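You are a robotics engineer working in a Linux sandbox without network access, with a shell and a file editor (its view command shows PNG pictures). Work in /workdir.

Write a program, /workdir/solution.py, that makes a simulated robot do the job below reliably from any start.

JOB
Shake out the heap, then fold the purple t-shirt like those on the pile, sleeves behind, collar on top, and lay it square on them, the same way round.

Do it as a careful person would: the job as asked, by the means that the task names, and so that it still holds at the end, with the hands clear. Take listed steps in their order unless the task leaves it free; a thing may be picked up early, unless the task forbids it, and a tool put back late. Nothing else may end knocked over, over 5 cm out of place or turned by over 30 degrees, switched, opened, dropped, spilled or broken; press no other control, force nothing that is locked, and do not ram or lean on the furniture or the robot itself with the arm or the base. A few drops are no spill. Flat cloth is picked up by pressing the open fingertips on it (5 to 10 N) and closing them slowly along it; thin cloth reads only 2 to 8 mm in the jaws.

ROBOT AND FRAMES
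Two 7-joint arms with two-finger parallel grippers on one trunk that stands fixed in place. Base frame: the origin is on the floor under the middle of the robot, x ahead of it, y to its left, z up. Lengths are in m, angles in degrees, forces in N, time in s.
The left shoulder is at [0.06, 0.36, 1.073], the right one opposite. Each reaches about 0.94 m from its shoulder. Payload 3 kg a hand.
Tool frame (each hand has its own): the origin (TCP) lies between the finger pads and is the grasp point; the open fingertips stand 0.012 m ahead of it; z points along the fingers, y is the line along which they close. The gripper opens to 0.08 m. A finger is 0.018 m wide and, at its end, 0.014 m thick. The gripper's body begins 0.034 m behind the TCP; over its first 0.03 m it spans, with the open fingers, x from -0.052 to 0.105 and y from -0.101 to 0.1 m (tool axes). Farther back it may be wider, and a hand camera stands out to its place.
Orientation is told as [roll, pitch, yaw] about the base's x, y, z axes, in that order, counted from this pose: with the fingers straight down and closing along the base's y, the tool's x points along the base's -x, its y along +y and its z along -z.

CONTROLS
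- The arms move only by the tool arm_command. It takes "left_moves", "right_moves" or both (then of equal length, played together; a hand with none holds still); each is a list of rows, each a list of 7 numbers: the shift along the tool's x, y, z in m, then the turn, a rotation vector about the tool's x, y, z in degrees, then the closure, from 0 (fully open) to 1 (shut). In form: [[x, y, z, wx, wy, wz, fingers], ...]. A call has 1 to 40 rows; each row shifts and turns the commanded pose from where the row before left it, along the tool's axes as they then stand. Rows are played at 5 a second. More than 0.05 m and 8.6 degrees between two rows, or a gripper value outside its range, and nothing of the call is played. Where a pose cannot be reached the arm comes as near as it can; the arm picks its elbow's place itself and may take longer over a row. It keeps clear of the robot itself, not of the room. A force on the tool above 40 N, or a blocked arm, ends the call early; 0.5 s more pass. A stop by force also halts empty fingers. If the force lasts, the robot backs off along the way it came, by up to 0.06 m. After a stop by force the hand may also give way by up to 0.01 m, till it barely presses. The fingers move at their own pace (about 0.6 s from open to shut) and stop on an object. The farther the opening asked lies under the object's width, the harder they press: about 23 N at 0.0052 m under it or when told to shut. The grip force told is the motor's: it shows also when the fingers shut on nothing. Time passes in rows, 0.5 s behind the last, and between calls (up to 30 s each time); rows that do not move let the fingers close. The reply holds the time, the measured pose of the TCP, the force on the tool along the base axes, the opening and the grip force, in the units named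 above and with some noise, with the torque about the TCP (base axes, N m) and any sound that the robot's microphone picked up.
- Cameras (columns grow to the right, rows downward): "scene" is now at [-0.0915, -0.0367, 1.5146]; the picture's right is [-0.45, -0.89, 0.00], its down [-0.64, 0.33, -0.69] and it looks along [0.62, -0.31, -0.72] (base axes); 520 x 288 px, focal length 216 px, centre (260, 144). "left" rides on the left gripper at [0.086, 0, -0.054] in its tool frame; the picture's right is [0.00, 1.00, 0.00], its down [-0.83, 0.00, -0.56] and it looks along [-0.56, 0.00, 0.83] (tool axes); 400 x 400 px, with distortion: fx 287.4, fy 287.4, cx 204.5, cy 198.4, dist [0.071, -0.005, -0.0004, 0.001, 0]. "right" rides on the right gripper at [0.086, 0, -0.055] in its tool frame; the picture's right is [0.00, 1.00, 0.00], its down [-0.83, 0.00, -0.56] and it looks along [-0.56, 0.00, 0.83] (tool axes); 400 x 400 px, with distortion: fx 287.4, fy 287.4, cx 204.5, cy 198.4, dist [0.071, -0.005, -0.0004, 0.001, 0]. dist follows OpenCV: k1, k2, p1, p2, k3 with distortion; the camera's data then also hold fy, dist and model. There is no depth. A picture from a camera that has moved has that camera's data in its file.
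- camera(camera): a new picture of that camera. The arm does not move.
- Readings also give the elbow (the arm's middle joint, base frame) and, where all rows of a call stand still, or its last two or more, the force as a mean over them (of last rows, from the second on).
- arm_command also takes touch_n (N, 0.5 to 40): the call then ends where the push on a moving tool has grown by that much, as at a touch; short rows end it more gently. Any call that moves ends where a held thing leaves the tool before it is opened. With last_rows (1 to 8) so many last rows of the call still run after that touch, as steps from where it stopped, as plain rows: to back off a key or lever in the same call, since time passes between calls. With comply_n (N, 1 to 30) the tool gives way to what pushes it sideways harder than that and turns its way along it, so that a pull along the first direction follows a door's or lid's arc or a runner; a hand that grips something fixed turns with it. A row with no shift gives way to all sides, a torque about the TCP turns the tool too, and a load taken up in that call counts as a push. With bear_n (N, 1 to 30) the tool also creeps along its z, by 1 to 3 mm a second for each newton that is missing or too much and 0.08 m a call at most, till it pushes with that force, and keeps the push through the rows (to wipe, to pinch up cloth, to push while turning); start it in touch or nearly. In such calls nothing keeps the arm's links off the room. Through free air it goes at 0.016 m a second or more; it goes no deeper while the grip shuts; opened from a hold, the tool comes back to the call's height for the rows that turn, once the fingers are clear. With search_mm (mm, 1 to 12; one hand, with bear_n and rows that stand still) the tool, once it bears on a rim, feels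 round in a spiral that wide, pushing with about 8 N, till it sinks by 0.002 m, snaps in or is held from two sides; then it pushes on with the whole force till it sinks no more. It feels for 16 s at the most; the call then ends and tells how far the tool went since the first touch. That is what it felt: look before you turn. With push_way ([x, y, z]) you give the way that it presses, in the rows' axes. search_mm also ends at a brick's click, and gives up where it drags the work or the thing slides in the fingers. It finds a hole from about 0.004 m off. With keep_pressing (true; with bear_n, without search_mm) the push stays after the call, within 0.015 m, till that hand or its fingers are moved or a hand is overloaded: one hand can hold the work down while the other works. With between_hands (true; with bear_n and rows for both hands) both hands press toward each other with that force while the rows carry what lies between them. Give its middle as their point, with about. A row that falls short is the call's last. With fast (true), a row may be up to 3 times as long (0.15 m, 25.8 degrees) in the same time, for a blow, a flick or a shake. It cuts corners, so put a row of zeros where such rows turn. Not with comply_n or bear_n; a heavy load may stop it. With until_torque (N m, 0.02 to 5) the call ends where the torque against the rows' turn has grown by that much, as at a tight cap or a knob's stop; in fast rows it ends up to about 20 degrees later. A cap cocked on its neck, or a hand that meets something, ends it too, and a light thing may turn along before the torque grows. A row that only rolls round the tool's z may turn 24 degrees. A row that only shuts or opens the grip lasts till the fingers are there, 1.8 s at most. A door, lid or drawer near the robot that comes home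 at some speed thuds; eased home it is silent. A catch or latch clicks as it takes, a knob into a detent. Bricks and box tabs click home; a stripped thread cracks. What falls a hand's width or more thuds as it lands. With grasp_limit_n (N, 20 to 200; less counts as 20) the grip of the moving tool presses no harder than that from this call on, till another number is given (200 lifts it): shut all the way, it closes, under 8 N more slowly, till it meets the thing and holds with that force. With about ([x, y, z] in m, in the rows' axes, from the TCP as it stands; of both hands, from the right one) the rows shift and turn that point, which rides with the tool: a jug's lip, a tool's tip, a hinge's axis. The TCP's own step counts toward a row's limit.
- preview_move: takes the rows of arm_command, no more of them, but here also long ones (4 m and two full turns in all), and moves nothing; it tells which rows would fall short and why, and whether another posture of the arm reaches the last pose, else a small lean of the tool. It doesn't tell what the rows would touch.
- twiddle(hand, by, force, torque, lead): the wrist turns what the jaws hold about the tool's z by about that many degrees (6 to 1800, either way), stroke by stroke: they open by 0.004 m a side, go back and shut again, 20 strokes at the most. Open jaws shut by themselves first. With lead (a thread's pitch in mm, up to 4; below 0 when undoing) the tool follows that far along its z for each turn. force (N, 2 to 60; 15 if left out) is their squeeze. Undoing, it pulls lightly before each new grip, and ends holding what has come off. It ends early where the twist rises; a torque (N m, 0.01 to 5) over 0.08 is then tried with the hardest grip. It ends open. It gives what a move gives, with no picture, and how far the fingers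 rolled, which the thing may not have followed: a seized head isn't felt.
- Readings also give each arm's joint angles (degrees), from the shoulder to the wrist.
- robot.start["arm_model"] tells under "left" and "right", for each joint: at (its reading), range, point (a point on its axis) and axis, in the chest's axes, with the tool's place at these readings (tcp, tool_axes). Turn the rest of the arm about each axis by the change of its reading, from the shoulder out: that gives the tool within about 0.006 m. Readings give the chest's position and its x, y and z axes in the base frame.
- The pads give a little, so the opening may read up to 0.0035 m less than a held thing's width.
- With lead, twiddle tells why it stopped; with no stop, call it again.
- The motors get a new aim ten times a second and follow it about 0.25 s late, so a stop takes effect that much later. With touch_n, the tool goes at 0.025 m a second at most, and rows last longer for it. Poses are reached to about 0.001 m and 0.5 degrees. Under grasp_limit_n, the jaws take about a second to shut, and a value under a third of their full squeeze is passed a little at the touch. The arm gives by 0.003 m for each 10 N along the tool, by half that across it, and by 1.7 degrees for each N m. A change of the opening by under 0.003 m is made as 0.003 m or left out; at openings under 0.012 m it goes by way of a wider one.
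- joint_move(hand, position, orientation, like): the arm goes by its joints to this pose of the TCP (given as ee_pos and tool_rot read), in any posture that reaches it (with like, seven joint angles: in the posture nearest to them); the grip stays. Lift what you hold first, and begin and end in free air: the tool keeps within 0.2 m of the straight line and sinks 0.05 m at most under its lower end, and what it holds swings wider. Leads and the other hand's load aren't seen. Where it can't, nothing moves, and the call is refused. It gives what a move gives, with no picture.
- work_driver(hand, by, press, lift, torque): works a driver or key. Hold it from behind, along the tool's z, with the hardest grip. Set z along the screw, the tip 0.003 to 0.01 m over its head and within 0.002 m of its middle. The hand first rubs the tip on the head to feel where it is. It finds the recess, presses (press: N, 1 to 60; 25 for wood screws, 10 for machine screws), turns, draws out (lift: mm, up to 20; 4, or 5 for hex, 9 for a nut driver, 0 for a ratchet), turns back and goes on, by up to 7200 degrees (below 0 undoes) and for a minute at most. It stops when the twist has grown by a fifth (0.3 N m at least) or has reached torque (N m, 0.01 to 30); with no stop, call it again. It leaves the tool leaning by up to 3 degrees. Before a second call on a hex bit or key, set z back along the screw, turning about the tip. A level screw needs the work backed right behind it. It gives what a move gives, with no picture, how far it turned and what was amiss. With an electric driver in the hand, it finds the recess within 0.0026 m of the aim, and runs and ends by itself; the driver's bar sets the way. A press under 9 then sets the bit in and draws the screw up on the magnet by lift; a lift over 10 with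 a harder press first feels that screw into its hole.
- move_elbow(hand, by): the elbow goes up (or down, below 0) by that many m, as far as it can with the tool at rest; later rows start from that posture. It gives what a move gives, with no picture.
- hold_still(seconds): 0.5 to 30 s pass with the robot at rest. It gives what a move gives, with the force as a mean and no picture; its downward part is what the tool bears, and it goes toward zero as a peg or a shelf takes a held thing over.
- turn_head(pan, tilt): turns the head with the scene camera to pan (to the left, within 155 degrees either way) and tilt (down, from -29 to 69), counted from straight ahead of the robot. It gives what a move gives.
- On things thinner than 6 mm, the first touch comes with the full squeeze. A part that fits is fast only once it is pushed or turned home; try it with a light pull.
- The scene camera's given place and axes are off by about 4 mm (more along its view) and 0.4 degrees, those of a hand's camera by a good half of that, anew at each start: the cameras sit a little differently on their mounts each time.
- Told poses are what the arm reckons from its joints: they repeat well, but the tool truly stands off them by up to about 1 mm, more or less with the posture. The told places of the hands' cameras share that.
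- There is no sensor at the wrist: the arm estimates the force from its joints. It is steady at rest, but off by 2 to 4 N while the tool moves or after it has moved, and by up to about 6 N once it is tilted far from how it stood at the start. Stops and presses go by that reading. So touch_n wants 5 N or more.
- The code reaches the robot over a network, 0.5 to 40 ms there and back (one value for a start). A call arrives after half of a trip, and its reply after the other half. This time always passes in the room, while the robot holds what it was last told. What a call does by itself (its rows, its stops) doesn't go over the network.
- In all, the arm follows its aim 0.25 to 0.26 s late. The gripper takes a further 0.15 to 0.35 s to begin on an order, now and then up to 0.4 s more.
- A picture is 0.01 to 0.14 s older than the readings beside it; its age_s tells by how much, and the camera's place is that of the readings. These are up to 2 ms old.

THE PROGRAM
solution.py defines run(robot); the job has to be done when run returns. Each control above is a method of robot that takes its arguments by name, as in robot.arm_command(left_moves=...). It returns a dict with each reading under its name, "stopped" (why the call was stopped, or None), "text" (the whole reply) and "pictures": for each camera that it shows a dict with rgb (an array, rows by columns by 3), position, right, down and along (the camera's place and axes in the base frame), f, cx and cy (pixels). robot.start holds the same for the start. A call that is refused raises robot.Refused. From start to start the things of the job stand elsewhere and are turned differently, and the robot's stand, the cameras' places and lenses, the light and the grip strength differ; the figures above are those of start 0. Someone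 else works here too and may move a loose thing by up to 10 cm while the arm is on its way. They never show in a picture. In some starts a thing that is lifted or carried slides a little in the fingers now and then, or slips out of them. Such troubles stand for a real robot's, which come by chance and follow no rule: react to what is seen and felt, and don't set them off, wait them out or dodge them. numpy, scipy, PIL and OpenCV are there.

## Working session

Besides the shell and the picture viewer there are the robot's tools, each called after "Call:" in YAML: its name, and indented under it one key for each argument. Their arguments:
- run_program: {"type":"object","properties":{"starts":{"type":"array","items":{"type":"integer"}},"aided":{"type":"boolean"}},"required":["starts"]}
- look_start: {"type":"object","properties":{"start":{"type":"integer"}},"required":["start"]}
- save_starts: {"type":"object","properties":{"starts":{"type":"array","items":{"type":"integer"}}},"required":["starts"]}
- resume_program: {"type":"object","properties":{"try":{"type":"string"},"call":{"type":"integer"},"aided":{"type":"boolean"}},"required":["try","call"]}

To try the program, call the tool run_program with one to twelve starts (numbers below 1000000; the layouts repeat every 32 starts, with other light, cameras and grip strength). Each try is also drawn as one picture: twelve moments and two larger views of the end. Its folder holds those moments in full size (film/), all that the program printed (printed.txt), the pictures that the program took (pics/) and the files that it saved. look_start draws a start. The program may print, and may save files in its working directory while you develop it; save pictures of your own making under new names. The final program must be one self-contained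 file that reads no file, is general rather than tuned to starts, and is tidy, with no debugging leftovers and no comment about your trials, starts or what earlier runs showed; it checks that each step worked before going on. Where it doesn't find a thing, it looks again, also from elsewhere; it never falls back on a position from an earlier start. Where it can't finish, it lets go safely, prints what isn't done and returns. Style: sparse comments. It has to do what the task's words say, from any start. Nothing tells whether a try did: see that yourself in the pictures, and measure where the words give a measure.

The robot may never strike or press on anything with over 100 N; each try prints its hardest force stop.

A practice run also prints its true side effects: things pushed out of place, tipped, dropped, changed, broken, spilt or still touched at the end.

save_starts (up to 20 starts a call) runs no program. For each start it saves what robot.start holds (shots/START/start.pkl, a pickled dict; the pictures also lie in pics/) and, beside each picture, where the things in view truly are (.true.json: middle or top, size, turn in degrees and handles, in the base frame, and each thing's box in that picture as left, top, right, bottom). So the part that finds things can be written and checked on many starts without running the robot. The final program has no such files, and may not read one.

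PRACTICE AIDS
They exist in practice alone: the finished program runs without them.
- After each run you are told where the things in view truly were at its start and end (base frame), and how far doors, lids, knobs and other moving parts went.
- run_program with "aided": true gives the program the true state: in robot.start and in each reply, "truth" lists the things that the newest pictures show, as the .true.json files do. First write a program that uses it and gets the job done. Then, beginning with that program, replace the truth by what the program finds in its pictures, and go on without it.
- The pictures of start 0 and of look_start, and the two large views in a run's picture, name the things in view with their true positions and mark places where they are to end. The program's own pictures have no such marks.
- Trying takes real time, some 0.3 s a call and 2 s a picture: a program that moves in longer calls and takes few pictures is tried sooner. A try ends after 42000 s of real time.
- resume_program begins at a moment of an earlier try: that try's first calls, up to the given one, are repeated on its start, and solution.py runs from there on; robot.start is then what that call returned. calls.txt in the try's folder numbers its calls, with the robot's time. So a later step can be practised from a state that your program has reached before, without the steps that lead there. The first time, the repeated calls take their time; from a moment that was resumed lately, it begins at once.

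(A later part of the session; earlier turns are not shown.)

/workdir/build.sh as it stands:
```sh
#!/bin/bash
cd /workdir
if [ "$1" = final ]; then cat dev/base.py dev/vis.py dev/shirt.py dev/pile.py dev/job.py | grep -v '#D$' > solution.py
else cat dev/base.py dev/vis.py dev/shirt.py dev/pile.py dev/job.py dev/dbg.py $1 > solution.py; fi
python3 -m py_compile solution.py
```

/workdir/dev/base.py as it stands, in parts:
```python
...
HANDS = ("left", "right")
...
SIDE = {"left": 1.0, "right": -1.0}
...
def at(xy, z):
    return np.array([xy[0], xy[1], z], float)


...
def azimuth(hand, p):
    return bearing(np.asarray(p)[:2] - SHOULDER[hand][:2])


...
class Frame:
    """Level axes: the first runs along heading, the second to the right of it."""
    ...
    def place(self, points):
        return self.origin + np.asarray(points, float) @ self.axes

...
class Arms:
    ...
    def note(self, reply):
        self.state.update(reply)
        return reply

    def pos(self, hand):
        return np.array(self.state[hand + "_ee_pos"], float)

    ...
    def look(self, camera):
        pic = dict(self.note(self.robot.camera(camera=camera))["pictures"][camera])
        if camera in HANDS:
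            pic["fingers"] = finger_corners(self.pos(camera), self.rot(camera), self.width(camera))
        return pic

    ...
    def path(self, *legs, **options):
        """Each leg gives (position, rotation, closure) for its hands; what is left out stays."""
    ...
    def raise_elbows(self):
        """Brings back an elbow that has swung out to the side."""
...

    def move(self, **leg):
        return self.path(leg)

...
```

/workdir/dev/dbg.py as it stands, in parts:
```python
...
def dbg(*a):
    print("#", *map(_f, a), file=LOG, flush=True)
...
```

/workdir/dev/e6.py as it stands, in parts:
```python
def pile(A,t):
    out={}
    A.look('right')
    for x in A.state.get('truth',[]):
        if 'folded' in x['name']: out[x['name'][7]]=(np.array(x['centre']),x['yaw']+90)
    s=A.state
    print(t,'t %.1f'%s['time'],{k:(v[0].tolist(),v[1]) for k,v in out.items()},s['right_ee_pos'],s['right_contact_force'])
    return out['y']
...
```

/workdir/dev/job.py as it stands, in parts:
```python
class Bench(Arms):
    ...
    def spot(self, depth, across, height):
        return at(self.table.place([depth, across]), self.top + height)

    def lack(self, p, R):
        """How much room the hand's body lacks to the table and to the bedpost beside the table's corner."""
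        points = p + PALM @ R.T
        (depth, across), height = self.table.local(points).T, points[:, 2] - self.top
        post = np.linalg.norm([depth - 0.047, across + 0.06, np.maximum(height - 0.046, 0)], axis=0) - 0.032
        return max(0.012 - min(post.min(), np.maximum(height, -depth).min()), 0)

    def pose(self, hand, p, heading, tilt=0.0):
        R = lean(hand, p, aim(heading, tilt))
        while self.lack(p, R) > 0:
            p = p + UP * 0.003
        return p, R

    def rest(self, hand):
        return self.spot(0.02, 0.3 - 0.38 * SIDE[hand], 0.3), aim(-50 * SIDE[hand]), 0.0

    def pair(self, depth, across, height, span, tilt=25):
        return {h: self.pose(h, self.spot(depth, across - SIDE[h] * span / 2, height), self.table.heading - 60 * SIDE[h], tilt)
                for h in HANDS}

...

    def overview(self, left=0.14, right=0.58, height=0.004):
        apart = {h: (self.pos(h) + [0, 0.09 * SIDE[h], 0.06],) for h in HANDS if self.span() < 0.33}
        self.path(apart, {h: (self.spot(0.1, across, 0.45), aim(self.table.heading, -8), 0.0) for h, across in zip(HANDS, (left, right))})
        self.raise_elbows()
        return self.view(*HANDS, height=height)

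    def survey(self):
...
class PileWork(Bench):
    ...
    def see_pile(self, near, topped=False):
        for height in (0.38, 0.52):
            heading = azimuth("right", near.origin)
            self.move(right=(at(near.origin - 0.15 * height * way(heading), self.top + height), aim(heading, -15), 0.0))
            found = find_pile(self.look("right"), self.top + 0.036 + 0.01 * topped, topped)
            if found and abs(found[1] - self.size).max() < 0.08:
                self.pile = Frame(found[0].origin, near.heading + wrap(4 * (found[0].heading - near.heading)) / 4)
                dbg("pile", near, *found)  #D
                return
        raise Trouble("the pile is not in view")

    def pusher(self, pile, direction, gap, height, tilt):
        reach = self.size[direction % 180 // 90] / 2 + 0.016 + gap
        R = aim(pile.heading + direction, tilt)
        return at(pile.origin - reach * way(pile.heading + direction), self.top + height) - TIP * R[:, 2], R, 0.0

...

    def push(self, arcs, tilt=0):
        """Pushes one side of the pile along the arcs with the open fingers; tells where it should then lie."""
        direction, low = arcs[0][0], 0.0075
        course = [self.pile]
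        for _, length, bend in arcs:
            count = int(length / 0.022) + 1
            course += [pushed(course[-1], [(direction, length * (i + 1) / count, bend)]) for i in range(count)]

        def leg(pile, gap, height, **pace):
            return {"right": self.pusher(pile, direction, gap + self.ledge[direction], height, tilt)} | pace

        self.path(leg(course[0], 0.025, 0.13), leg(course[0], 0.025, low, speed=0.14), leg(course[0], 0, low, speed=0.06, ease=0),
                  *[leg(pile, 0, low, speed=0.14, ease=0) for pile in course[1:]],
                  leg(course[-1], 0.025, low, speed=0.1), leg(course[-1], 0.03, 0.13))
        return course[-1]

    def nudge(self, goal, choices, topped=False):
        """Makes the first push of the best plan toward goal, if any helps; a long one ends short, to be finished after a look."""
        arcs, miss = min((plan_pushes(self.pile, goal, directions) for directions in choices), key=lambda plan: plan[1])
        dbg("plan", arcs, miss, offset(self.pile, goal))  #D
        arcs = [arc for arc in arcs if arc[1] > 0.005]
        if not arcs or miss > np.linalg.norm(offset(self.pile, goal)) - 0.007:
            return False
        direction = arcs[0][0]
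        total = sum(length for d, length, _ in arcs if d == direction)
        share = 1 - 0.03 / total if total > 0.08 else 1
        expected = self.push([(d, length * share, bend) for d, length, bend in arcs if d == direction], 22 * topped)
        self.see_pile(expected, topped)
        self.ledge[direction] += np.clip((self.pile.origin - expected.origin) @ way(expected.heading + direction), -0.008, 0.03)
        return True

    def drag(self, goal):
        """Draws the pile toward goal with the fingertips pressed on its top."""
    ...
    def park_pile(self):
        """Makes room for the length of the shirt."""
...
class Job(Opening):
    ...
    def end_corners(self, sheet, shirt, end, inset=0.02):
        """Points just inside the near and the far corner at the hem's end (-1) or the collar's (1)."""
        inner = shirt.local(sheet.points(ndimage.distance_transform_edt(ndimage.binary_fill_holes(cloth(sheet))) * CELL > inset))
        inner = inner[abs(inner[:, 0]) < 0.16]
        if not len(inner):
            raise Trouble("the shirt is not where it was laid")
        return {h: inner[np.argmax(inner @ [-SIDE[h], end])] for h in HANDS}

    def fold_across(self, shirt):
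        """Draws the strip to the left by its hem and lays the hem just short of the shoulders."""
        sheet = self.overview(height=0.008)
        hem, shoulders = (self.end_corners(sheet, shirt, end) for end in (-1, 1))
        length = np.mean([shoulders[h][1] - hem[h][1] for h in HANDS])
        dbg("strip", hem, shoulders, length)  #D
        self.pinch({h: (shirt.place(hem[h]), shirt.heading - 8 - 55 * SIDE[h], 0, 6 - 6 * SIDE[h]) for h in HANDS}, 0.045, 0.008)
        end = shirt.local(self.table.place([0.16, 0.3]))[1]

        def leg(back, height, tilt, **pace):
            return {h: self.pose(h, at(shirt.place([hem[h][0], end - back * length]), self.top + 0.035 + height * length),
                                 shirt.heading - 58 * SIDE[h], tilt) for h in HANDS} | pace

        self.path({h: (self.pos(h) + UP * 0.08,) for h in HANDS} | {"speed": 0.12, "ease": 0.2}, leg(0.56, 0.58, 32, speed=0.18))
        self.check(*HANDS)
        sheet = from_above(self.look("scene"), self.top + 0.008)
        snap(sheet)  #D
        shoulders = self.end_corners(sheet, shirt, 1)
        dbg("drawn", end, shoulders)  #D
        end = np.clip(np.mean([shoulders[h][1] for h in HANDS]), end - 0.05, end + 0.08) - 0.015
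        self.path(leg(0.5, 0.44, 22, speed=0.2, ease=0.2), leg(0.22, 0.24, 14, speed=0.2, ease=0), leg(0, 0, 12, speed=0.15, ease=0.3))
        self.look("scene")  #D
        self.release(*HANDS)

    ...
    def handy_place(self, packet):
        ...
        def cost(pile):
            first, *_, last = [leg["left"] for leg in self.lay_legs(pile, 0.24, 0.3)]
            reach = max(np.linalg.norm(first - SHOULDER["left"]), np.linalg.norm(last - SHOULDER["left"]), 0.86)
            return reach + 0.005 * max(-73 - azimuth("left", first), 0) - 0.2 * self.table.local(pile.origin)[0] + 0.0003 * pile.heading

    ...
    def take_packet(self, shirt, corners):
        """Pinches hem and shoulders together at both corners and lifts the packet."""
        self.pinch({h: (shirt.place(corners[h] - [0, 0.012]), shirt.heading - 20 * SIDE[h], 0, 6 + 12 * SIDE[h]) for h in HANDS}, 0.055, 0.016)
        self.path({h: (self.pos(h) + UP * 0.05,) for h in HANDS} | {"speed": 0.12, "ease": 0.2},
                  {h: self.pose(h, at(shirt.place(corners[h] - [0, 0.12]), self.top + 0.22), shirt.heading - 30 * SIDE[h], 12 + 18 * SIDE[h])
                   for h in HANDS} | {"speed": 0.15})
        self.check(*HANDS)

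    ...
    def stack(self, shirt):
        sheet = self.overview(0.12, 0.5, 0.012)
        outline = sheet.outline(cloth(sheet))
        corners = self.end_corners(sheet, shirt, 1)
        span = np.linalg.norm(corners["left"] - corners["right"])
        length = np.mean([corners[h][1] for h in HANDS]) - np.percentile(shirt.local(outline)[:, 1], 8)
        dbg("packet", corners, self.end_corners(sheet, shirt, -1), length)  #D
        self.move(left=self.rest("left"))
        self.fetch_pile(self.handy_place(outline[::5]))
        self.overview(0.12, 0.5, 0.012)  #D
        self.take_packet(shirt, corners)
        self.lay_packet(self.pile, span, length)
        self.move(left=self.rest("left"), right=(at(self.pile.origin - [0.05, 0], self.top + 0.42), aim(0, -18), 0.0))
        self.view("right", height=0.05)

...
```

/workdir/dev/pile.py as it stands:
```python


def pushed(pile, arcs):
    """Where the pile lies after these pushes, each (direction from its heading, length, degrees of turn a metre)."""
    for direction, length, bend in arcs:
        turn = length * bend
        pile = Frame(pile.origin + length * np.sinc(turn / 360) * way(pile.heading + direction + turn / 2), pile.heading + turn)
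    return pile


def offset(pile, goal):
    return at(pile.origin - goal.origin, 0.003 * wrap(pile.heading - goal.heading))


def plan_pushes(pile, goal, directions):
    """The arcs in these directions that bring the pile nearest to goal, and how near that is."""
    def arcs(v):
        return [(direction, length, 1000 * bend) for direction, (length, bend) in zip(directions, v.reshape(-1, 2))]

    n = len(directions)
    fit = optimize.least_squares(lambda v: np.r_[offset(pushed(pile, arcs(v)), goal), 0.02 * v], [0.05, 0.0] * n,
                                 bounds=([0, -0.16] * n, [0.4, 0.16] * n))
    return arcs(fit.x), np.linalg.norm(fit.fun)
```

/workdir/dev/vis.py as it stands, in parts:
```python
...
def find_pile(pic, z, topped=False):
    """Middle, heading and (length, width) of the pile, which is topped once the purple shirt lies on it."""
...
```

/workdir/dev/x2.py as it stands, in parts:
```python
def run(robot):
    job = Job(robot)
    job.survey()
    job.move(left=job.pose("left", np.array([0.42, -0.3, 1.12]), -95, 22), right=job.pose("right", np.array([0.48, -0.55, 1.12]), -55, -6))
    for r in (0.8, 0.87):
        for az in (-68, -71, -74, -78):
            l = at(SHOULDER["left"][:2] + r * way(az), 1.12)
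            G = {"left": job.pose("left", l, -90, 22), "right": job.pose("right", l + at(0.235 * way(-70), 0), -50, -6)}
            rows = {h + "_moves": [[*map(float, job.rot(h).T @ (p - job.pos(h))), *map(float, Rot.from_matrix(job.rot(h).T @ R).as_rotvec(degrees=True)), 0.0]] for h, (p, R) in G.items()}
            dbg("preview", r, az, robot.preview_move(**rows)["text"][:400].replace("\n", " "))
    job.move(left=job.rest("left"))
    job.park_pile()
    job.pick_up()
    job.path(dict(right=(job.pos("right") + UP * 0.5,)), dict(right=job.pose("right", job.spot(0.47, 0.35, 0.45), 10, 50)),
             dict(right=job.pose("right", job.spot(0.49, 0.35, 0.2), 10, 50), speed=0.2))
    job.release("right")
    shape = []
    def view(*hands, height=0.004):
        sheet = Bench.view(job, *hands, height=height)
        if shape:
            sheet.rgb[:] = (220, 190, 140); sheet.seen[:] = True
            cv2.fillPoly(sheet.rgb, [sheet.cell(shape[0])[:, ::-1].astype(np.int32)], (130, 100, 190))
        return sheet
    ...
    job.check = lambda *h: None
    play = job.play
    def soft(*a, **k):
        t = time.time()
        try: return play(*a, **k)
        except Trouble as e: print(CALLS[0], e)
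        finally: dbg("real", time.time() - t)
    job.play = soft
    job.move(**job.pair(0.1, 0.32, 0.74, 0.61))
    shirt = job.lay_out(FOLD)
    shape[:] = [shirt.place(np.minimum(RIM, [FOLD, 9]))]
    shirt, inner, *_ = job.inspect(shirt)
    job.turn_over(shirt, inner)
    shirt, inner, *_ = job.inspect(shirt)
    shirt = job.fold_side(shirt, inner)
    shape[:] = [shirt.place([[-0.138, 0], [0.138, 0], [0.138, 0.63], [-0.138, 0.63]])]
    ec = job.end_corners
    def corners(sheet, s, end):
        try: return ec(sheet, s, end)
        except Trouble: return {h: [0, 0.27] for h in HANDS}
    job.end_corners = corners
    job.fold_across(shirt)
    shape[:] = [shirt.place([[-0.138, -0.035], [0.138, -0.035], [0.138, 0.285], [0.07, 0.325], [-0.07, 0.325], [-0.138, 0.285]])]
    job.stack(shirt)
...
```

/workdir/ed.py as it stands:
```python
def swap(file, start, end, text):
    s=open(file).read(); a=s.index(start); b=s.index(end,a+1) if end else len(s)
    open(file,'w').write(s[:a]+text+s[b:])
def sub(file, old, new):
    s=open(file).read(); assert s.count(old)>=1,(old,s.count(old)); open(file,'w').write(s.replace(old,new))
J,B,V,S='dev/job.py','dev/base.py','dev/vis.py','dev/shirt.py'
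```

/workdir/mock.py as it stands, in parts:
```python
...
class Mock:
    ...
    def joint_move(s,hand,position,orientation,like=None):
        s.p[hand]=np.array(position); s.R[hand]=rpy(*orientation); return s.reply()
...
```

```bash
cd /workdir && cat > tr.py <<'E'
import sys,re,glob
for a in sys.argv[1:]:
    run,calls=a.split(':'); want=set()
    for c in calls.split(','):
        c=c.split('-'); want|=set(range(int(c[0]),int(c[-1])+1))
    on=False; print('==',run)
    for l in open(glob.glob('runs/%s_*start%s*'%tuple(run.split('_')))[0]+'/trace.txt'):
        if re.match(r'\d+ ',l): on=int(l.split()[0]) in want
        if on and not l.startswith(('    T','    ! stops')): print(l.rstrip().replace('the force on the tool passed its limit','').replace('out of reach, approached as far as the arm can','OOR').split('(the readings')[0][:210])
E
grep -h "preview" runs/014_start0/trace.txt | cut -c1-250; for s in 0 4 9 2; do echo $s; grep -E "^# (handy)|^    P" runs/014_start$s/trace.txt | sed -n 3,11p | tr '\n' ' '; echo; done; python3 tr.py 014_0:20-21,45-46,88-90 014_4:45-46,75-78,90-93 014_2:39-40,87,95-96
```

```text
# preview 0.8 -68 every row is in reach
# preview 0.8 -71 every row is in reach
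# preview 0.8 -74 every row is in reach
# preview 0.8 -78 every row is in reach
# preview 0.87 -68 every row is in reach
# preview 0.87 -71 every row is in reach
# preview 0.87 -74 every row is in reach
# preview 0.87 -78 every row is in reach
0
# handy 0.8849 Frame([0.5119,-0.481],23.0)     P y [0.719, -0.82, 0.773] -1.0     P t [0.725, -0.819, 0.753] -3.0     P y [0.568, -0.734, 0.773] 0.0     P t [0.574, -0.733, 0.753] -3.0     P y [0.524, -0.513, 0.773] 22.0     P t [0.525, -0.523, 0.753] 21.0     P y [0.506, -0.482, 0.773] 25.0     P t [0.508, -0.491, 0.753] 23.0 
4
# handy 0.8561 Frame([0.5617,-0.4403],38.0)     P y [0.766, -0.745, 0.771] 7.0     P t [0.772, -0.739, 0.751] 5.0     P y [0.644, -0.622, 0.771] 7.0     P t [0.65, -0.615, 0.751] 5.0     P y [0.582, -0.466, 0.771] 35.0     P t [0.584, -0.473, 0.751] 33.0     P y [0.559, -0.444, 0.771] 39.0     P t [0.559, -0.451, 0.751] 38.0 
9
# handy 0.8598 Frame([0.5284,-0.4667],35.0)     P y [0.675, -0.789, 0.768] 1.0     P t [0.68, -0.786, 0.747] -2.0     P y [0.618, -0.696, 0.768] 1.0     P t [0.622, -0.693, 0.747] -2.0     P y [0.583, -0.464, 0.768] 16.0     P t [0.585, -0.467, 0.747] 14.0     P y [0.523, -0.491, 0.768] 25.0     P t [0.527, -0.497, 0.747] 23.0 
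2
# handy 0.8783 Frame([0.5197,-0.4765],26.0)     P y [0.7, -0.828, 0.779] 2.0     P t [0.705, -0.822, 0.759] 0.0     P y [0.59, -0.705, 0.779] 2.0     P t [0.595, -0.699, 0.759] 1.0     P y [0.535, -0.507, 0.779] 25.0     P t [0.536, -0.516, 0.759] 24.0     P y [0.52, -0.475, 0.779] 27.0     P t [0.521, -0.484, 0.759] 26.0 
== 014_0
20 36.5 soft
    l [0.5697,0.0774,1.485] [3,-29,-66] F [0.4,-0.5,0] w 0.0802 0.1 e [0.17,0.32,1.38] q [9,6,16,56,14,93,-37]
    r [0.5202,-0.534,1.485] [-3,-26,57] F [0.1,-1,-0.3] w 0.0395 0.0 e [0.14,-0.42,1.38] q [-67,4,37,55,26,114,-74]
# real 9.226
21 42.2 soft<lay_out stopped in row 25 (left hand):  at 64 N 
    l [0.8314,0.0259,0.7745] [18,-14,-77] F [1.9,0.2,-0.1] w 0.0802 0.0 e [0.37,0.25,1.1] q [16,71,12,57,-18,30,-43]
    r [0.8309,-0.58,0.7716] [-10,0,75] F [-1.2,-0.3,-0.4] w 0.0395 0.0 e [0.35,-0.5,1.11] q [-34,72,31,58,-38,49,-77]
# real 3.364
45 81.5 look<view<view ['right']
# strip {left:[-0.1174,0.0186],right:[0.1186,0.0196]} {left:[-0.116,0.6086],right:[0.12,0.6096]} 0.59
46 85.6 soft<pinch<fold_across
    l [0.4914,0.0432,0.8418] [0,0,-63] F [1.9,-0.3,-0.7] w 0.0448 0.0 e [0.22,0.27,1.34] q [24,20,12,130,-8,30,-20]
    r [0.7261,0.0304,0.8311] [-0,-12,47] F [-0.6,0,0.4] w 0.0441 0.1 e [0.35,-0.27,1.19] q [9,56,28,78,-28,41,-4]
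    ! left hand OOR: row 11 (row 11: the arm would meet the other arm; short by 0.015 m and 0.0 degrees)
# real 2.528
88 164.7 look<see_pile<return_pile ['right']
    P y [0.517, -0.477, 0.773] 26.0
    P t [0.518, -0.486, 0.753] 25.0
# pile Frame([0.509,-0.479],26.6) Frame([0.5071,-0.479],26.4) [0.3393,0.2684]
# plan [[-90,0.1567,-58.24],[-90,0.1687,-86.49],[0,0.1145,-57.51]] 0.0057 [-0.2017,0.3123,0.091]
89 168.6 soft<push<nudge stopped in row 16 (right hand):  at 40 N 
    l [0.4978,0.1783,1.043] [0,-0,-50] F [0.8,-0.7,0.8] w 0.0775 0.1 e [0.07,0.33,1.4] q [3,-11,19,135,4,56,-31]
    r [0.458,-0.3694,0.7624] [-0,-22,-66] F [0.3,0.7,-0.6] w 0.0798 0.1 e [0.23,-0.2,1.3] q [-122,-33,140,155,27,-3,62]
# real 2.56
90 171.5 soft<see_pile<nudge
    l [0.4978,0.1783,1.043] [0,-0,-50] F [-0.2,0.7,-0.8] w 0.0775 0.0 e [0.07,0.33,1.4] q [3,-11,19,135,4,56,-31]
    r [0.5468,-0.726,1.124] [0,15,-37] F [-0.4,-0.5,-1.3] w 0.0798 0.0 e [0.16,-0.55,1.32] q [-82,32,62,81,-24,98,16]
# real 1.853
== 014_4
45 80.7 look<view<view ['right']
# strip {left:[-0.1163,0.0192],right:[0.1176,0.0187]} {left:[-0.1169,0.6098],right:[0.1193,0.6076]} 0.5898
46 84.2 soft<pinch<fold_across
    l [0.4804,0.0875,0.8355] [0,0,-56] F [-0.7,0,-0.7] w 0.044 0.1 e [0.21,0.28,1.35] q [23,17,9,137,-6,26,-18]
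    r [0.7094,0.1076,0.8292] [-0,-12,54] F [-0.6,0.9,1.1] w 0.0449 0.1 e [0.37,-0.26,1.13] q [8,69,46,64,-48,52,-1]
    ! left hand OOR: row 11 (row 11: the arm would meet the other arm; short by 0.011 m and 0.0 degrees)
# real 2.146
75 136.6 look<view<view ['right']
    P y [0.566, -0.436, 0.771] 40.0
    P t [0.567, -0.443, 0.751] 39.0
76 140.1 soft<pinch<take_packet
    l [0.5079,-0.1282,0.8694] [0,-18,-13] F [-1,0,-1.5] w 0.0553 0.1 e [0.22,0.2,1.3] q [44,30,4,112,-29,26,59]
    r [0.7462,-0.1442,0.8528] [-0,6,27] F [0.3,0.6,0.4] w 0.0551 0.1 e [0.31,-0.21,1.21] q [-141,-53,149,76,26,64,-22]
    ! left hand OOR: row 8 (row 8: the arm would meet the other arm; short by 0.024 m and 0.0 degrees)
# real 2.002
77 143.4 soft<grip<pinch
    l [0.5165,-0.1301,0.8427] [0,-18,-13] F [-0.4,1.3,-1.3] w 0.0 18.4 e [0.23,0.18,1.29] q [44,34,3,110,-30,24,60]
    r [0.744,-0.1451,0.8348] [-0,6,27] F [-0.2,1.9,1.1] w 0.0 18.7 e [0.32,-0.2,1.2] q [-141,-54,150,77,27,62,-23]
# real 2.001
78 145.1 soft<take_packet<stack
    l [0.5165,-0.1299,0.861] [0,-18,-13] F [-1,0.9,-2.1] w 0.0 18.9 e [0.23,0.19,1.3] q [44,32,4,110,-29,26,58]
    r [0.7436,-0.1438,0.8685] [-0,6,27] F [1,1,0.1] w 0.0 19.6 e [0.31,-0.19,1.21] q [-136,-54,142,76,32,66,-25]
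    ! left hand OOR: row 2 (row 2: the arm would meet the other arm; short by 0.016 m and 0.0 degrees)
# real 0.9341
90 169.0 look<see_pile<nudge ['right']
    P y [0.635, -0.553, 0.771] 20.0
    P t [0.64, -0.557, 0.751] 19.0
# pile Frame([0.631,-0.5609],19.2) Frame([0.6262,-0.5504],20.3) [0.3362,0.2645]
# plan [[0,0.1102,-122.2],[-90,0.0491,-54.59],[-90,0,-0]] 0.0036 [-0.1116,0.0231,0.0486]
91 172.9 soft<push<nudge stopped in row 16 (right hand):  at 40 N 
    l [0.4662,0.226,1.043] [-0,0,-50] F [-0.3,-0.4,-1.7] w 0.0801 0.0 e [0.04,0.36,1.4] q [15,-19,3,143,1,56,-33]
    r [0.4811,-0.5892,0.7649] [0,-22,14] F [0.7,1.8,0.3] w 0.0801 0.1 e [0.18,-0.57,1.29] q [-70,34,29,145,-27,-7,-34]
# real 2.488
92 175.4 soft<see_pile<nudge
    l [0.4661,0.2261,1.043] [-0,0,-50] F [-0.3,0.4,-1.6] w 0.0801 0.0 e [0.04,0.36,1.4] q [15,-19,3,143,1,56,-33]
    r [0.6467,-0.5159,1.122] [0,15,-15] F [0.9,0.3,0.2] w 0.0801 0.0 e [0.22,-0.47,1.33] q [-52,27,49,82,-17,95,11]
# real 1.51
93 175.4 look<see_pile<nudge ['right']
    P y [0.695, -0.537, 0.771] 14.0
    P t [0.676, -0.543, 0.751] 14.0
# pile Frame([0.7034,-0.5291],10.5) Frame([0.6878,-0.5333],14.0) [0.3357,0.2653]
# plan [[0,0.045,-98.3],[-90,0,-0],[-90,0.0499,-108.9]] 0.0032 [-0.0499,0.0402,0.0299]
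== 014_2
39 70.9 soft<pinch<fold_side
    l [0.4925,0.0221,0.7695] [-0,24,-78] F [1.8,0.9,0.2] w 0.0398 0.1 e [0.28,0.21,1.27] q [30,39,12,109,-26,56,-18]
    r [0.4514,-0.4973,0.7666] [0,0,82] F [1.1,-0.1,0.6] w 0.0401 0.0 e [0.22,-0.47,1.34] q [-41,22,15,149,-30,11,-79]
# real 1.527
40 72.7 soft<grip<pinch stopped in row 7 (right hand):  at 40 N 
    l [0.491,0.0258,0.7641] [-0,24,-78] F [1.5,0.7,-0.2] w 0.0 23.8 e [0.28,0.21,1.27] q [30,39,12,109,-27,55,-18]
    r [0.4511,-0.4977,0.7625] [0,0,82] F [1.7,-1.3,1.6] w 0.0184 0.0 e [0.22,-0.47,1.33] q [-40,22,14,149,-31,10,-78]
# real 1.238
87 161.2 soft<push<nudge
    l [0.4799,0.181,1.048] [0,-0,-50] F [2.3,-0.2,0] w 0.0799 0.0 e [0.05,0.33,1.4] q [4,-15,18,138,5,56,-31]
    r [0.4276,-0.3167,0.877] [0,-22,-62] F [2.2,-0.9,0.5] w 0.0799 0.0 e [0.11,-0.36,1.4] q [-154,7,163,161,-54,28,119]
    ! right hand OOR: row 6 (row 6: joint 3, 7 at its end (1 is at the shoulder); short by 0.029 m and 0.0 degrees)
# real 1.084
95 178.8 look<see_pile<nudge ['right']
    P y [0.605, -0.691, 0.779] 16.0
    P t [0.608, -0.697, 0.759] 15.0
# pile Frame([0.5961,-0.6919],15.8) Frame([0.5968,-0.6908],16.0) [0.3372,0.266]
# plan [[0,0.0796,-81.74],[-90,0.0005,-0.579],[-90,0.0005,-0.5936]] 0.0023 [-0.0778,-0.0165,0.0197]
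96 182.8 soft<push<nudge stopped in row 16 (right hand):  at 40 N 
    l [0.4802,0.1812,1.048] [0,-0,-50] F [1.2,0.3,-0.3] w 0.0799 0.1 e [0.05,0.33,1.4] q [4,-15,18,138,5,56,-31]
    r [0.4468,-0.725,0.7717] [0,-22,13] F [0.9,-0.3,2] w 0.0799 0.0 e [0.37,-0.32,1.17] q [-158,-66,112,128,105,69,-122]
# real 2.634
```

```bash
cd /workdir && cat > dev/x3.py <<'E'


def run(robot):
    job = Job(robot)
    job.survey()
    job.move(left=job.rest("left"))
    for tilt, low, stepwise in ((22, 0.0075, 1), (22, 0.0075, 0), (10, 0.011, 0), (0, 0.013, 0)):
        dbg("case", tilt, low, stepwise)
        try:
            job.see_pile(job.drag(np.array([0.59, -0.68])))
            p, R = job.pose("right", np.array([0.62, -0.6, 1.05]), 0)
            r = job.note(robot.joint_move(hand="right", position=p.tolist(), orientation=[0, 0, 0], like=[-23, 15, 0, 100, 0, 60, -23]))
            P = job.pile
            def leg(d, gap, height, **pace): return {"right": job.pusher(pushed(P, [(0, d, 0)]), 0, gap, height, tilt)} | pace
            job.path(leg(0, 0.03, 0.13), leg(0, 0.03, low, speed=0.1), leg(0, 0, low, speed=0.06, ease=0))
            if stepwise:
                for i in range(1, 7):
                    job.path(leg(0.02 * i, 0, low, speed=0.05, ease=0))
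                    job.look("right"); dbg([(x["centre"], x["yaw"]) for x in job.state["truth"] if "folded" in x["name"]])
            else:
                job.path(leg(0.13, 0, low, speed=0.1, ease=0))
        except (Trouble, robot.Refused) as e:
            print(tilt, low, e)
        job.move(right=(job.pos("right") + [-0.02, 0, 0.1],))
        job.see_pile(Frame([0.68, -0.68], job.pile.heading))
E
./build.sh dev/x3.py
```

```text
(no output)
```

Call:
run_program:
  starts: [4]
  aided: true

```text
start 4: the program ran to its end; ended at 88 s after 63 calls; force stops 3, the hardest at 40 N; side effects: tee pile was pushed out of place; picture: runs/015_start4/film.png
truly, at the start (base frame, m): purple t-shirt middle [0.689, -0.244, 0.783], its own corners (two of the hem, then the upper outer ends) [[0.548, -0.233, 0.744], [0.686, -0.227, 0.743], [0.623, -0.339, 0.745], [0.604, -0.184, 0.743]], the middle of its top edge [0.827, -0.222, 0.751], 13% lying open
truly, at the end (base frame, m): purple t-shirt middle [0.689, -0.244, 0.783], its own corners (two of the hem, then the upper outer ends) [[0.548, -0.233, 0.744], [0.686, -0.227, 0.743], [0.623, -0.339, 0.745], [0.604, -0.184, 0.743]], the middle of its top edge [0.827, -0.222, 0.751], 13% lying open; folded yellow t-shirt middle [0.662, -0.662, 0.771], turned -75.0 degrees; folded teal t-shirt middle [0.661, -0.664, 0.751], turned -77.0 degrees; paperback book middle [0.613, 0.465, 0.734], turned -82.0 degrees; paperback book middle [0.615, 0.462, 0.723], turned -86.0 degrees
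22 0.0075 stopped in row 7 (right hand): the force on the tool passed its limit at 40 N (the readings are from after the stop); the commanded pose is now the measured one
10 0.011 stopped in row 5 (right hand): the force on the tool passed its limit at 40 N (the readings are from after the stop); the commanded pose is now the measured one
0 0.013 stopped in row 6 (right hand): the force on the tool passed its limit at 40 N (the readings are from after the stop); the commanded pose is now the measured one
```

```bash
cd /workdir && python3 tr.py 015_4:13-80 | grep -v "^    l " | grep -v "look" | cut -c1-150 | awk '/drag|see_pile/{getline; next} 1'
```

```text
== 015_4
    P y [0.599, -0.684, 0.771] 5.0
    P t [0.605, -0.689, 0.751] 2.0
# pile Frame([0.59,-0.68],4.1) Frame([0.592,-0.6797],5.7) [0.3412,0.2702]
14 21.1
    r [0.6203,-0.6002,1.05] [-0,0,-0] F [0.5,0.8,0.5] w 0.0801 0.0 e [0.19,-0.42,1.37] q [-22,12,-1,106,0,62,-23]
15 24.6
    r [0.4021,-0.6985,0.7602] [0,-22,6] F [-2.2,2,0.6] w 0.0801 0.1 e [0.23,-0.5,1.31] q [-39,28,-2,135,84,17,-128]
16 25.6
    r [0.4216,-0.6965,0.7608] [0,-22,6] F [-2.4,0.5,0.7] w 0.0801 0.0 e [0.24,-0.5,1.31] q [-38,28,-2,134,83,16,-125]
# [[[0.627,-0.68,0.751],-86],[[0.621,-0.677,0.771],-84]]
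18 26.5
    r [0.4405,-0.6952,0.7614] [-0,-22,6] F [-2.7,0.7,2.8] w 0.0799 0.1 e [0.24,-0.5,1.31] q [-37,30,-1,132,83,16,-124]
# [[[0.644,-0.673,0.751],-85],[[0.638,-0.672,0.771],-82]]
20 27.6
    r [0.4609,-0.6928,0.762] [-0,-22,6] F [-6.2,0.5,9] w 0.0801 0.0 e [0.25,-0.49,1.3] q [-35,31,-1,130,80,15,-119]
# [[[0.664,-0.671,0.751],-85],[[0.658,-0.67,0.771],-82]]
22 28.7
    r [0.4803,-0.6913,0.7625] [0,-22,6] F [-8.2,1.3,12.5] w 0.0801 0.0 e [0.26,-0.49,1.3] q [-33,32,-2,128,77,16,-114]
# [[[0.683,-0.669,0.751],-85],[[0.677,-0.668,0.771],-82]]
24 29.9
    r [0.5002,-0.6894,0.7631] [0,-22,5] F [-10.8,-0.9,15.5] w 0.0801 0.1 e [0.26,-0.49,1.29] q [-32,33,-2,125,75,15,-111]
# [[[0.703,-0.667,0.751],-85],[[0.697,-0.666,0.771],-82]]
26 31.0
    r [0.5196,-0.6873,0.7634] [0,-22,6] F [-14.5,-0.5,24.3] w 0.0801 0.1 e [0.27,-0.48,1.29] q [-30,34,-2,123,72,16,-107]
# [[[0.721,-0.663,0.751],-84],[[0.715,-0.663,0.771],-82]]
28 32.7
    r [0.5052,-0.6845,0.8528] [-0,-22,6] F [1.2,1.5,-0.1] w 0.0801 0.1 e [0.22,-0.45,1.34] q [-24,20,-10,132,57,20,-92]
    P y [0.716, -0.662, 0.771] 8.0
    P t [0.722, -0.663, 0.751] 6.0
# pile Frame([0.68,-0.68],5.7) Frame([0.7101,-0.6605],9.5) [0.3426,0.2713]
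# case 22 0.0075 0
    P y [0.588, -0.683, 0.771] 8.0
    P t [0.594, -0.684, 0.751] 6.0
# pile Frame([0.59,-0.68],9.5) Frame([0.5821,-0.6806],9.1) [0.3441,0.2716]
36 46.0
    r [0.62,-0.6001,1.05] [0,0,-0] F [1.1,0.6,1.1] w 0.0801 0.1 e [0.19,-0.42,1.37] q [-22,12,-1,106,0,62,-23]
37 49.6
    r [0.3943,-0.7129,0.7614] [-0,-22,9] F [-1.6,0,0.8] w 0.0801 0.0 e [0.22,-0.51,1.32] q [-41,28,-3,135,79,19,-129]
38 51.4  stopped in row 7 (right hand):  at 40 N 
    r [0.4803,-0.6985,0.7668] [-1,-22,9] F [-0.5,1.9,-0.4] w 0.0801 0.3 e [0.25,-0.5,1.3] q [-34,31,-2,127,74,16,-116]
39 52.3
    r [0.4606,-0.6983,0.8652] [-0,-22,9] F [0.5,0.1,-0.8] w 0.0801 0.1 e [0.19,-0.45,1.36] q [-30,14,-9,137,56,22,-99]
    P y [0.671, -0.663, 0.771] 11.0
    P t [0.676, -0.661, 0.751] 8.0
# pile Frame([0.68,-0.68],9.1) Frame([0.6662,-0.6603],12.3) [0.3426,0.271]
# case 10 0.011 0
    P y [0.591, -0.685, 0.771] 11.0
    P t [0.596, -0.682, 0.751] 8.0
# pile Frame([0.59,-0.68],12.3) Frame([0.5865,-0.6822],12.1) [0.3433,0.271]
47 62.8
    r [0.6194,-0.5999,1.05] [-0,0,0] F [0.9,0.9,1.8] w 0.0801 0.0 e [0.19,-0.42,1.37] q [-22,11,-1,107,0,62,-24]
48 66.1
    r [0.4015,-0.7207,0.7651] [0,-10,12] F [-1.2,0.5,0.2] w 0.0801 0.1 e [0.22,-0.51,1.32] q [-43,28,-1,136,39,14,-93]
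49 67.4  stopped in row 5 (right hand):  at 40 N 
    r [0.4539,-0.7113,0.7686] [-0,-10,12] F [0.7,0.2,0.1] w 0.0801 0.0 e [0.24,-0.5,1.31] q [-37,30,-3,131,36,15,-86]
50 68.3
    r [0.4334,-0.7116,0.8676] [-0,-10,12] F [1.4,0.8,0.1] w 0.0801 0.0 e [0.18,-0.45,1.36] q [-32,13,-11,138,25,25,-77]
    P y [0.644, -0.669, 0.771] 14.0
    P t [0.647, -0.669, 0.751] 11.0
# pile Frame([0.68,-0.68],12.1) Frame([0.6401,-0.6677],14.9) [0.3449,0.2721]
# case 0 0.013 0
    P y [0.593, -0.681, 0.771] 14.0
    P t [0.596, -0.681, 0.751] 11.0
# pile Frame([0.59,-0.68],14.9) Frame([0.5892,-0.6793],14.6) [0.3432,0.272]
58 81.1
    r [0.6196,-0.6003,1.05] [0,-0,0] F [0.7,-0.1,-0.1] w 0.0801 0.1 e [0.19,-0.42,1.37] q [-22,12,-1,107,0,62,-24]
59 84.5
    r [0.4072,-0.7269,0.7685] [-0,0,14] F [-3.3,0.3,2.3] w 0.0799 0.0 e [0.23,-0.5,1.31] q [-38,28,-7,134,10,18,-68]
60 86.0  stopped in row 6 (right hand):  at 40 N 
    r [0.4753,-0.71,0.7727] [-1,0,14] F [-1.2,-1.3,2.6] w 0.0797 0.0 e [0.25,-0.49,1.3] q [-32,31,-7,127,9,22,-60]
61 86.9
    r [0.455,-0.7098,0.871] [-1,-0,14] F [0.1,0.8,-1.2] w 0.0801 0.1 e [0.19,-0.45,1.36] q [-30,15,-11,133,4,32,-59]
    P y [0.662, -0.662, 0.771] 15.0
    P t [0.661, -0.664, 0.751] 13.0
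# pile Frame([0.68,-0.68],14.6) Frame([0.6597,-0.6607],15.7) [0.3428,0.2719]
```

```bash
cd /workdir && cat > p1.py <<'E'
from ed import *
sub(B,"    def move(self, **leg):",'''    def unwind(self, hand, swing=0):
        """Gives an empty arm its plain posture back, the upper arm twisted outward by swing."""
        angles = self.state[hand + "_joint angles"]
        if abs(angles[2] - swing) > 22:
            like = [-SIDE[hand] * azimuth(hand, self.pos(hand)) - swing, 0, swing, angles[3], 0, *angles[5:]]
            try:
                self.note(self.robot.joint_move(hand=hand, position=self.state[hand + "_ee_pos"],
                                                orientation=self.state[hand + "_tool_rot"], like=like))
            except self.robot.Refused:
                dbg("unwind refused", sys.exc_info()[1])  #D
                pass

    def move(self, **leg):''')
sub(J,"    def overview(self, left=0.14, right=0.58, height=0.004):","    def overview(self, left=0.14, right=0.58, height=0.004, swing=0):")
sub(J,'''        self.raise_elbows()
        return self.view(*HANDS, height=height)''','''        self.unwind("left")
        self.unwind("right", swing)
        return self.view(*HANDS, height=height)''')
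sub(J,"self.overview(height=0.008)","self.overview(height=0.008, swing=35)")
sub(J,"        self.overview(0.12, 0.5, 0.012)  #D\n        self.take_packet(shirt, corners)","        self.take_packet(shirt, self.end_corners(self.overview(0.12, 0.5, 0.012, 35), shirt, 1))")
sub(J,"        while self.lack(p, R) > 0:","        p = at(p, max(p[2], self.top + 0.018 + 0.036 * abs(R[2, 1])))\n        while self.lack(p, R) > 0:")
sub(J,'''            found = find_pile(self.look("right"), self.top + 0.036 + 0.01''','''            self.unwind("right")
            found = find_pile(self.look("right"), self.top + 0.036 + 0.01''')
swap(J,"    def push(self","    def nudge(self",'''    def push(self, arcs, tilt=0):
        """Pushes one side of the pile along the arcs with the open fingers; tells where it should then lie."""
        direction, low = arcs[0][0], 0.004 + 0.0001 * tilt
        course = [self.pile]
        for _, length, bend in arcs:
            count = int(length / 0.022) + 1
            course += [pushed(course[-1], [(direction, length * (i + 1) / count, bend)]) for i in range(count)]

        def leg(pile, gap, height, **pace):
            return {"right": self.pusher(pile, direction, gap + self.ledge[direction], height, tilt)} | pace

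        # The pads rise as they push, so that their friction does not jam the pile on the table.
        legs = [leg(course[0], 0.03, 0.13), leg(course[0], 0.03, low, speed=0.12)]
        for i in range(0, len(course) - 1, 6):
            stroke = course[i:i + 7]
            legs += [leg(pile, 0, low + 0.0012 * j, speed=0.14 if j else 0.07, ease=0) for j, pile in enumerate(stroke)]
            legs += [leg(stroke[-1], 0.015, low + 0.0012 * len(stroke)), leg(stroke[-1], 0.015, low, rows=2)]
        self.path(*legs[:-1], leg(course[-1], 0.03, 0.02), leg(course[-1], 0.035, 0.13))
        return course[-1]

''')
sub(J,"shirt.heading - 8 - 55 * SIDE[h], 0, 6 - 6 * SIDE[h])","shirt.heading - 15 - 43 * SIDE[h], 0, 6)")
sub(J,"shirt.heading - 58 * SIDE[h], tilt)","shirt.heading - (25 + tilt) * SIDE[h], tilt)")
sub(J,"0.005 * max(-73","0.005 * max(-76")
swap('dev/x2.py',"    job.move(left=job.pose(\"left\", np.array([0.42","    job.park_pile()","")
sub('dev/x2.py',"job.spot(0.47, 0.35, 0.45)","job.spot(0.5, 0.45, 0.45)")
sub('dev/x2.py',"job.spot(0.49, 0.35, 0.2)","job.spot(0.52, 0.45, 0.2)")
swap('dev/x2.py',"    job.move(**job.pair(0.1","    shape[:] = [shirt.place([[-0.138, 0],","    shirt = Frame(job.table.place([0.143, job.hem_line]), job.table.heading + 5)\n")
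E
python3 p1.py; ./build.sh dev/x2.py
```

```text
(no output)
```

Call:
run_program:
  starts: [0,4,9,7]
  aided: true

```text
start 0: the program crashed; ended at 176 s after 91 calls; force stops 8, the hardest at 111 N; side effects: tee pile was pushed out of place; picture: runs/016_start0/film.png
truly, at the start (base frame, m): purple t-shirt middle [0.658, -0.323, 0.787], its own corners (two of the hem, then the upper outer ends) [[0.717, -0.422, 0.746], [0.702, -0.36, 0.745], [0.769, -0.252, 0.755], [0.734, -0.335, 0.745]], the middle of its top edge [0.642, -0.247, 0.767], 13% lying open
truly, at the end (base frame, m): purple t-shirt middle [0.949, -0.387, 0.788], its own corners (two of the hem, then the upper outer ends) [[1.03, -0.326, 0.746], [0.859, -0.312, 0.754], [1.008, -0.405, 0.754], [1.066, -0.382, 0.769]], the middle of its top edge [0.977, -0.37, 0.803], 13% lying open; folded yellow t-shirt middle [0.555, -0.569, 0.773], turned -60.0 degrees; folded teal t-shirt middle [0.544, -0.546, 0.753], turned -62.0 degrees; paperback book middle [0.669, 0.4, 0.736], turned -89.0 degrees; paperback book middle [0.671, 0.397, 0.725], turned -93.0 degrees
truly, parts that move: high A sharp key turns from 0 (shut) to 5 (open) degrees: -0 at the start, -0 to -0 on the way, -0 at the end; high G sharp key turns from 0 (shut) to 5 (open) degrees: -0 at the start, -0 to -0 on the way, -0 at the end; high F sharp key turns from 0 (shut) to 5 (open) degrees: -0 at the start, -0 to -0 on the way, -0 at the end; top C key turns from 0 (shut) to 5 (open) degrees: -0 at the start, -0 to -0 on the way, -0 at the end; high B key turns from 0 (shut) to 5 (open) degrees: -0 at the start, -0 to -0 on the way, -0 at the end
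59 the left hand fell short
66 stopped in row 18 (right hand): the force on the tool passed its limit at 40 N (the readings are from after the stop); the commanded pose is now the measured one
70 stopped in row 12 (right hand): the force on the tool passed its limit at 79 N (the readings are from after the stop); the commanded pose is now the measured one
73 stopped in row 11 (right hand): the force on the tool passed its limit at 51 N (the readings are from after the stop); the commanded pose is now the measured one
77 stopped in row 11 (right hand): the force on the tool passed its limit at 111 N (the readings are from after the stop); the commanded pose is now the measured one
80 stopped in row 11 (right hand): the force on the tool passed its limit at 56 N (the readings are from after the stop); the commanded pose is now the measured one
83 stopped in row 11 (right hand): the force on the tool passed its limit at 67 N (the readings are from after the stop); the commanded pose is now the measured one
86 stopped in row 11 (right hand): the force on the tool passed its limit at 63 N (the readings are from after the stop); the commanded pose is now the measured one
89 stopped in row 10 (right hand): the force on the tool passed its limit at 40 N (the readings are from after the stop); the commanded pose is now the measured one
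Traceback (most recent call last):
  File "solution.py", line 1073, in run
    job.return_pile(True)
    ~~~~~~~~~~~~~~~^^^^^^
  File "solution.py", line 670, in return_pile
    raise Trouble("the pile is not back in its place")
<run_path>.Trouble: the pile is not back in its place

start 4: the program ran to its end; ended at 154 s after 79 calls; force stops 3, the hardest at 54 N; side effects: none; picture: runs/016_start4/film.png
truly, at the start (base frame, m): purple t-shirt middle [0.689, -0.244, 0.783], its own corners (two of the hem, then the upper outer ends) [[0.548, -0.233, 0.744], [0.686, -0.227, 0.743], [0.623, -0.339, 0.745], [0.604, -0.184, 0.743]], the middle of its top edge [0.827, -0.222, 0.751], 13% lying open
truly, at the end (base frame, m): purple t-shirt middle [1.004, -0.291, 0.787], its own corners (two of the hem, then the upper outer ends) [[0.995, -0.281, 0.751], [1.036, -0.286, 0.794], [0.997, -0.385, 0.743], [0.986, -0.313, 0.743]], the middle of its top edge [1.077, -0.225, 0.753], 12% lying open; folded yellow t-shirt middle [0.756, -0.574, 0.771], turned -84.0 degrees; folded teal t-shirt middle [0.741, -0.57, 0.751], turned -84.0 degrees; paperback book middle [0.613, 0.465, 0.734], turned -82.0 degrees; paperback book middle [0.615, 0.462, 0.723], turned -86.0 degrees
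truly, parts that move: high A sharp key turns from 0 (shut) to 5 (open) degrees: -0 at the start, -0 to -0 on the way, -0 at the end; high G sharp key turns from 0 (shut) to 5 (open) degrees: -0 at the start, -0 to -0 on the way, -0 at the end; high F sharp key turns from 0 (shut) to 5 (open) degrees: -0 at the start, -0 to -0 on the way, -0 at the end; top C key turns from 0 (shut) to 5 (open) degrees: -0 at the start, -0 to -0 on the way, -0 at the end
21 the left hand fell short
66 stopped in row 18 (right hand): the force on the tool passed its limit at 40 N (the readings are from after the stop); the commanded pose is now the measured one
70 stopped in row 15 (right hand): the force on the tool passed its limit at 54 N (the readings are from after the stop); the commanded pose is now the measured one
77 stopped in row 15 (right hand): the force on the tool passed its limit at 42 N (the readings are from after the stop); the commanded pose is now the measured one

start 9: the program ran to its end; ended at 157 s after 82 calls; force stops 2, the hardest at 40 N; side effects: none; picture: runs/016_start9/film.png
truly, at the start (base frame, m): purple t-shirt middle [0.664, -0.279, 0.779], its own corners (two of the hem, then the upper outer ends) [[0.604, -0.15, 0.74], [0.677, -0.267, 0.74], [0.549, -0.268, 0.741], [0.674, -0.175, 0.739]], the middle of its top edge [0.752, -0.388, 0.747], 13% lying open; folded yellow t-shirt middle [0.684, -0.68, 0.768], turned -104.0 degrees; folded teal t-shirt middle [0.686, -0.688, 0.747], turned -107.0 degrees
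truly, at the end (base frame, m): purple t-shirt middle [0.944, -0.34, 0.779], its own corners (two of the hem, then the upper outer ends) [[0.915, -0.367, 0.739], [0.978, -0.378, 0.744], [1.035, -0.424, 0.747], [0.896, -0.304, 0.739]], the middle of its top edge [0.994, -0.307, 0.74], 14% lying open; folded yellow t-shirt middle [0.708, -0.682, 0.768], turned -104.0 degrees; folded teal t-shirt middle [0.692, -0.68, 0.747], turned -104.0 degrees; paperback book middle [0.654, 0.433, 0.73], turned -87.0 degrees; paperback book middle [0.656, 0.429, 0.719], turned -91.0 degrees
truly, parts that move: top C key turns from 0 (shut) to 5 (open) degrees: -0 at the start, -0 to -0 on the way, -0 at the end; high B key turns from 0 (shut) to 5 (open) degrees: -0 at the start, -0 to -0 on the way, -0 at the end
66 stopped in row 20 (right hand): the force on the tool passed its limit at 40 N (the readings are from after the stop); the commanded pose is now the measured one
73 stopped in row 15 (right hand): the force on the tool passed its limit at 40 N (the readings are from after the stop); the commanded pose is now the measured one

start 7: the program crashed; ended at 176 s after 90 calls; force stops 6, the hardest at 98 N; side effects: tee pile was pushed out of place; picture: runs/016_start7/film.png
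truly, at the start (base frame, m): purple t-shirt middle [0.656, -0.231, 0.778], its own corners (two of the hem, then the upper outer ends) [[0.641, -0.346, 0.737], [0.668, -0.287, 0.737], [0.787, -0.244, 0.746], [0.708, -0.288, 0.737]], the middle of its top edge [0.689, -0.162, 0.759], 13% lying open
truly, at the end (base frame, m): purple t-shirt middle [0.974, -0.246, 0.782], its own corners (two of the hem, then the upper outer ends) [[1.042, -0.24, 0.741], [0.968, -0.26, 0.736], [1.105, -0.165, 0.792], [1.059, -0.32, 0.745]], the middle of its top edge [0.983, -0.195, 0.751], 13% lying open; folded yellow t-shirt middle [0.747, -0.656, 0.765], turned -83.0 degrees; folded teal t-shirt middle [0.721, -0.653, 0.745], turned -82.0 degrees; paperback book middle [0.584, 0.481, 0.728], turned -81.0 degrees; paperback book middle [0.586, 0.478, 0.717], turned -85.0 degrees
truly, parts that move: high A sharp key turns from 0 (shut) to 5 (open) degrees: -0 at the start, -0 to -0 on the way, -0 at the end; high G sharp key turns from 0 (shut) to 5 (open) degrees: -0 at the start, -0 to -0 on the way, -0 at the end
72 stopped in row 18 (right hand): the force on the tool passed its limit at 40 N (the readings are from after the stop); the commanded pose is now the measured one
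75 stopped in row 11 (right hand): the force on the tool passed its limit at 40 N (the readings are from after the stop); the commanded pose is now the measured one
78 stopped in row 11 (right hand): the force on the tool passed its limit at 47 N (the readings are from after the stop); the commanded pose is now the measured one
81 stopped in row 11 (right hand): the force on the tool passed its limit at 49 N (the readings are from after the stop); the commanded pose is now the measured one
85 stopped in row 11 (right hand): the force on the tool passed its limit at 98 N (the readings are from after the stop); the commanded pose is now the measured one
88 stopped in row 10 (right hand): the force on the tool passed its limit at 40 N (the readings are from after the stop); the commanded pose is now the measured one
Traceback (most recent call last):
  File "solution.py", line 1073, in run
    job.return_pile(True)
    ~~~~~~~~~~~~~~~^^^^^^
  File "solution.py", line 670, in return_pile
    raise Trouble("the pile is not back in its place")
<run_path>.Trouble: the pile is not back in its place
```

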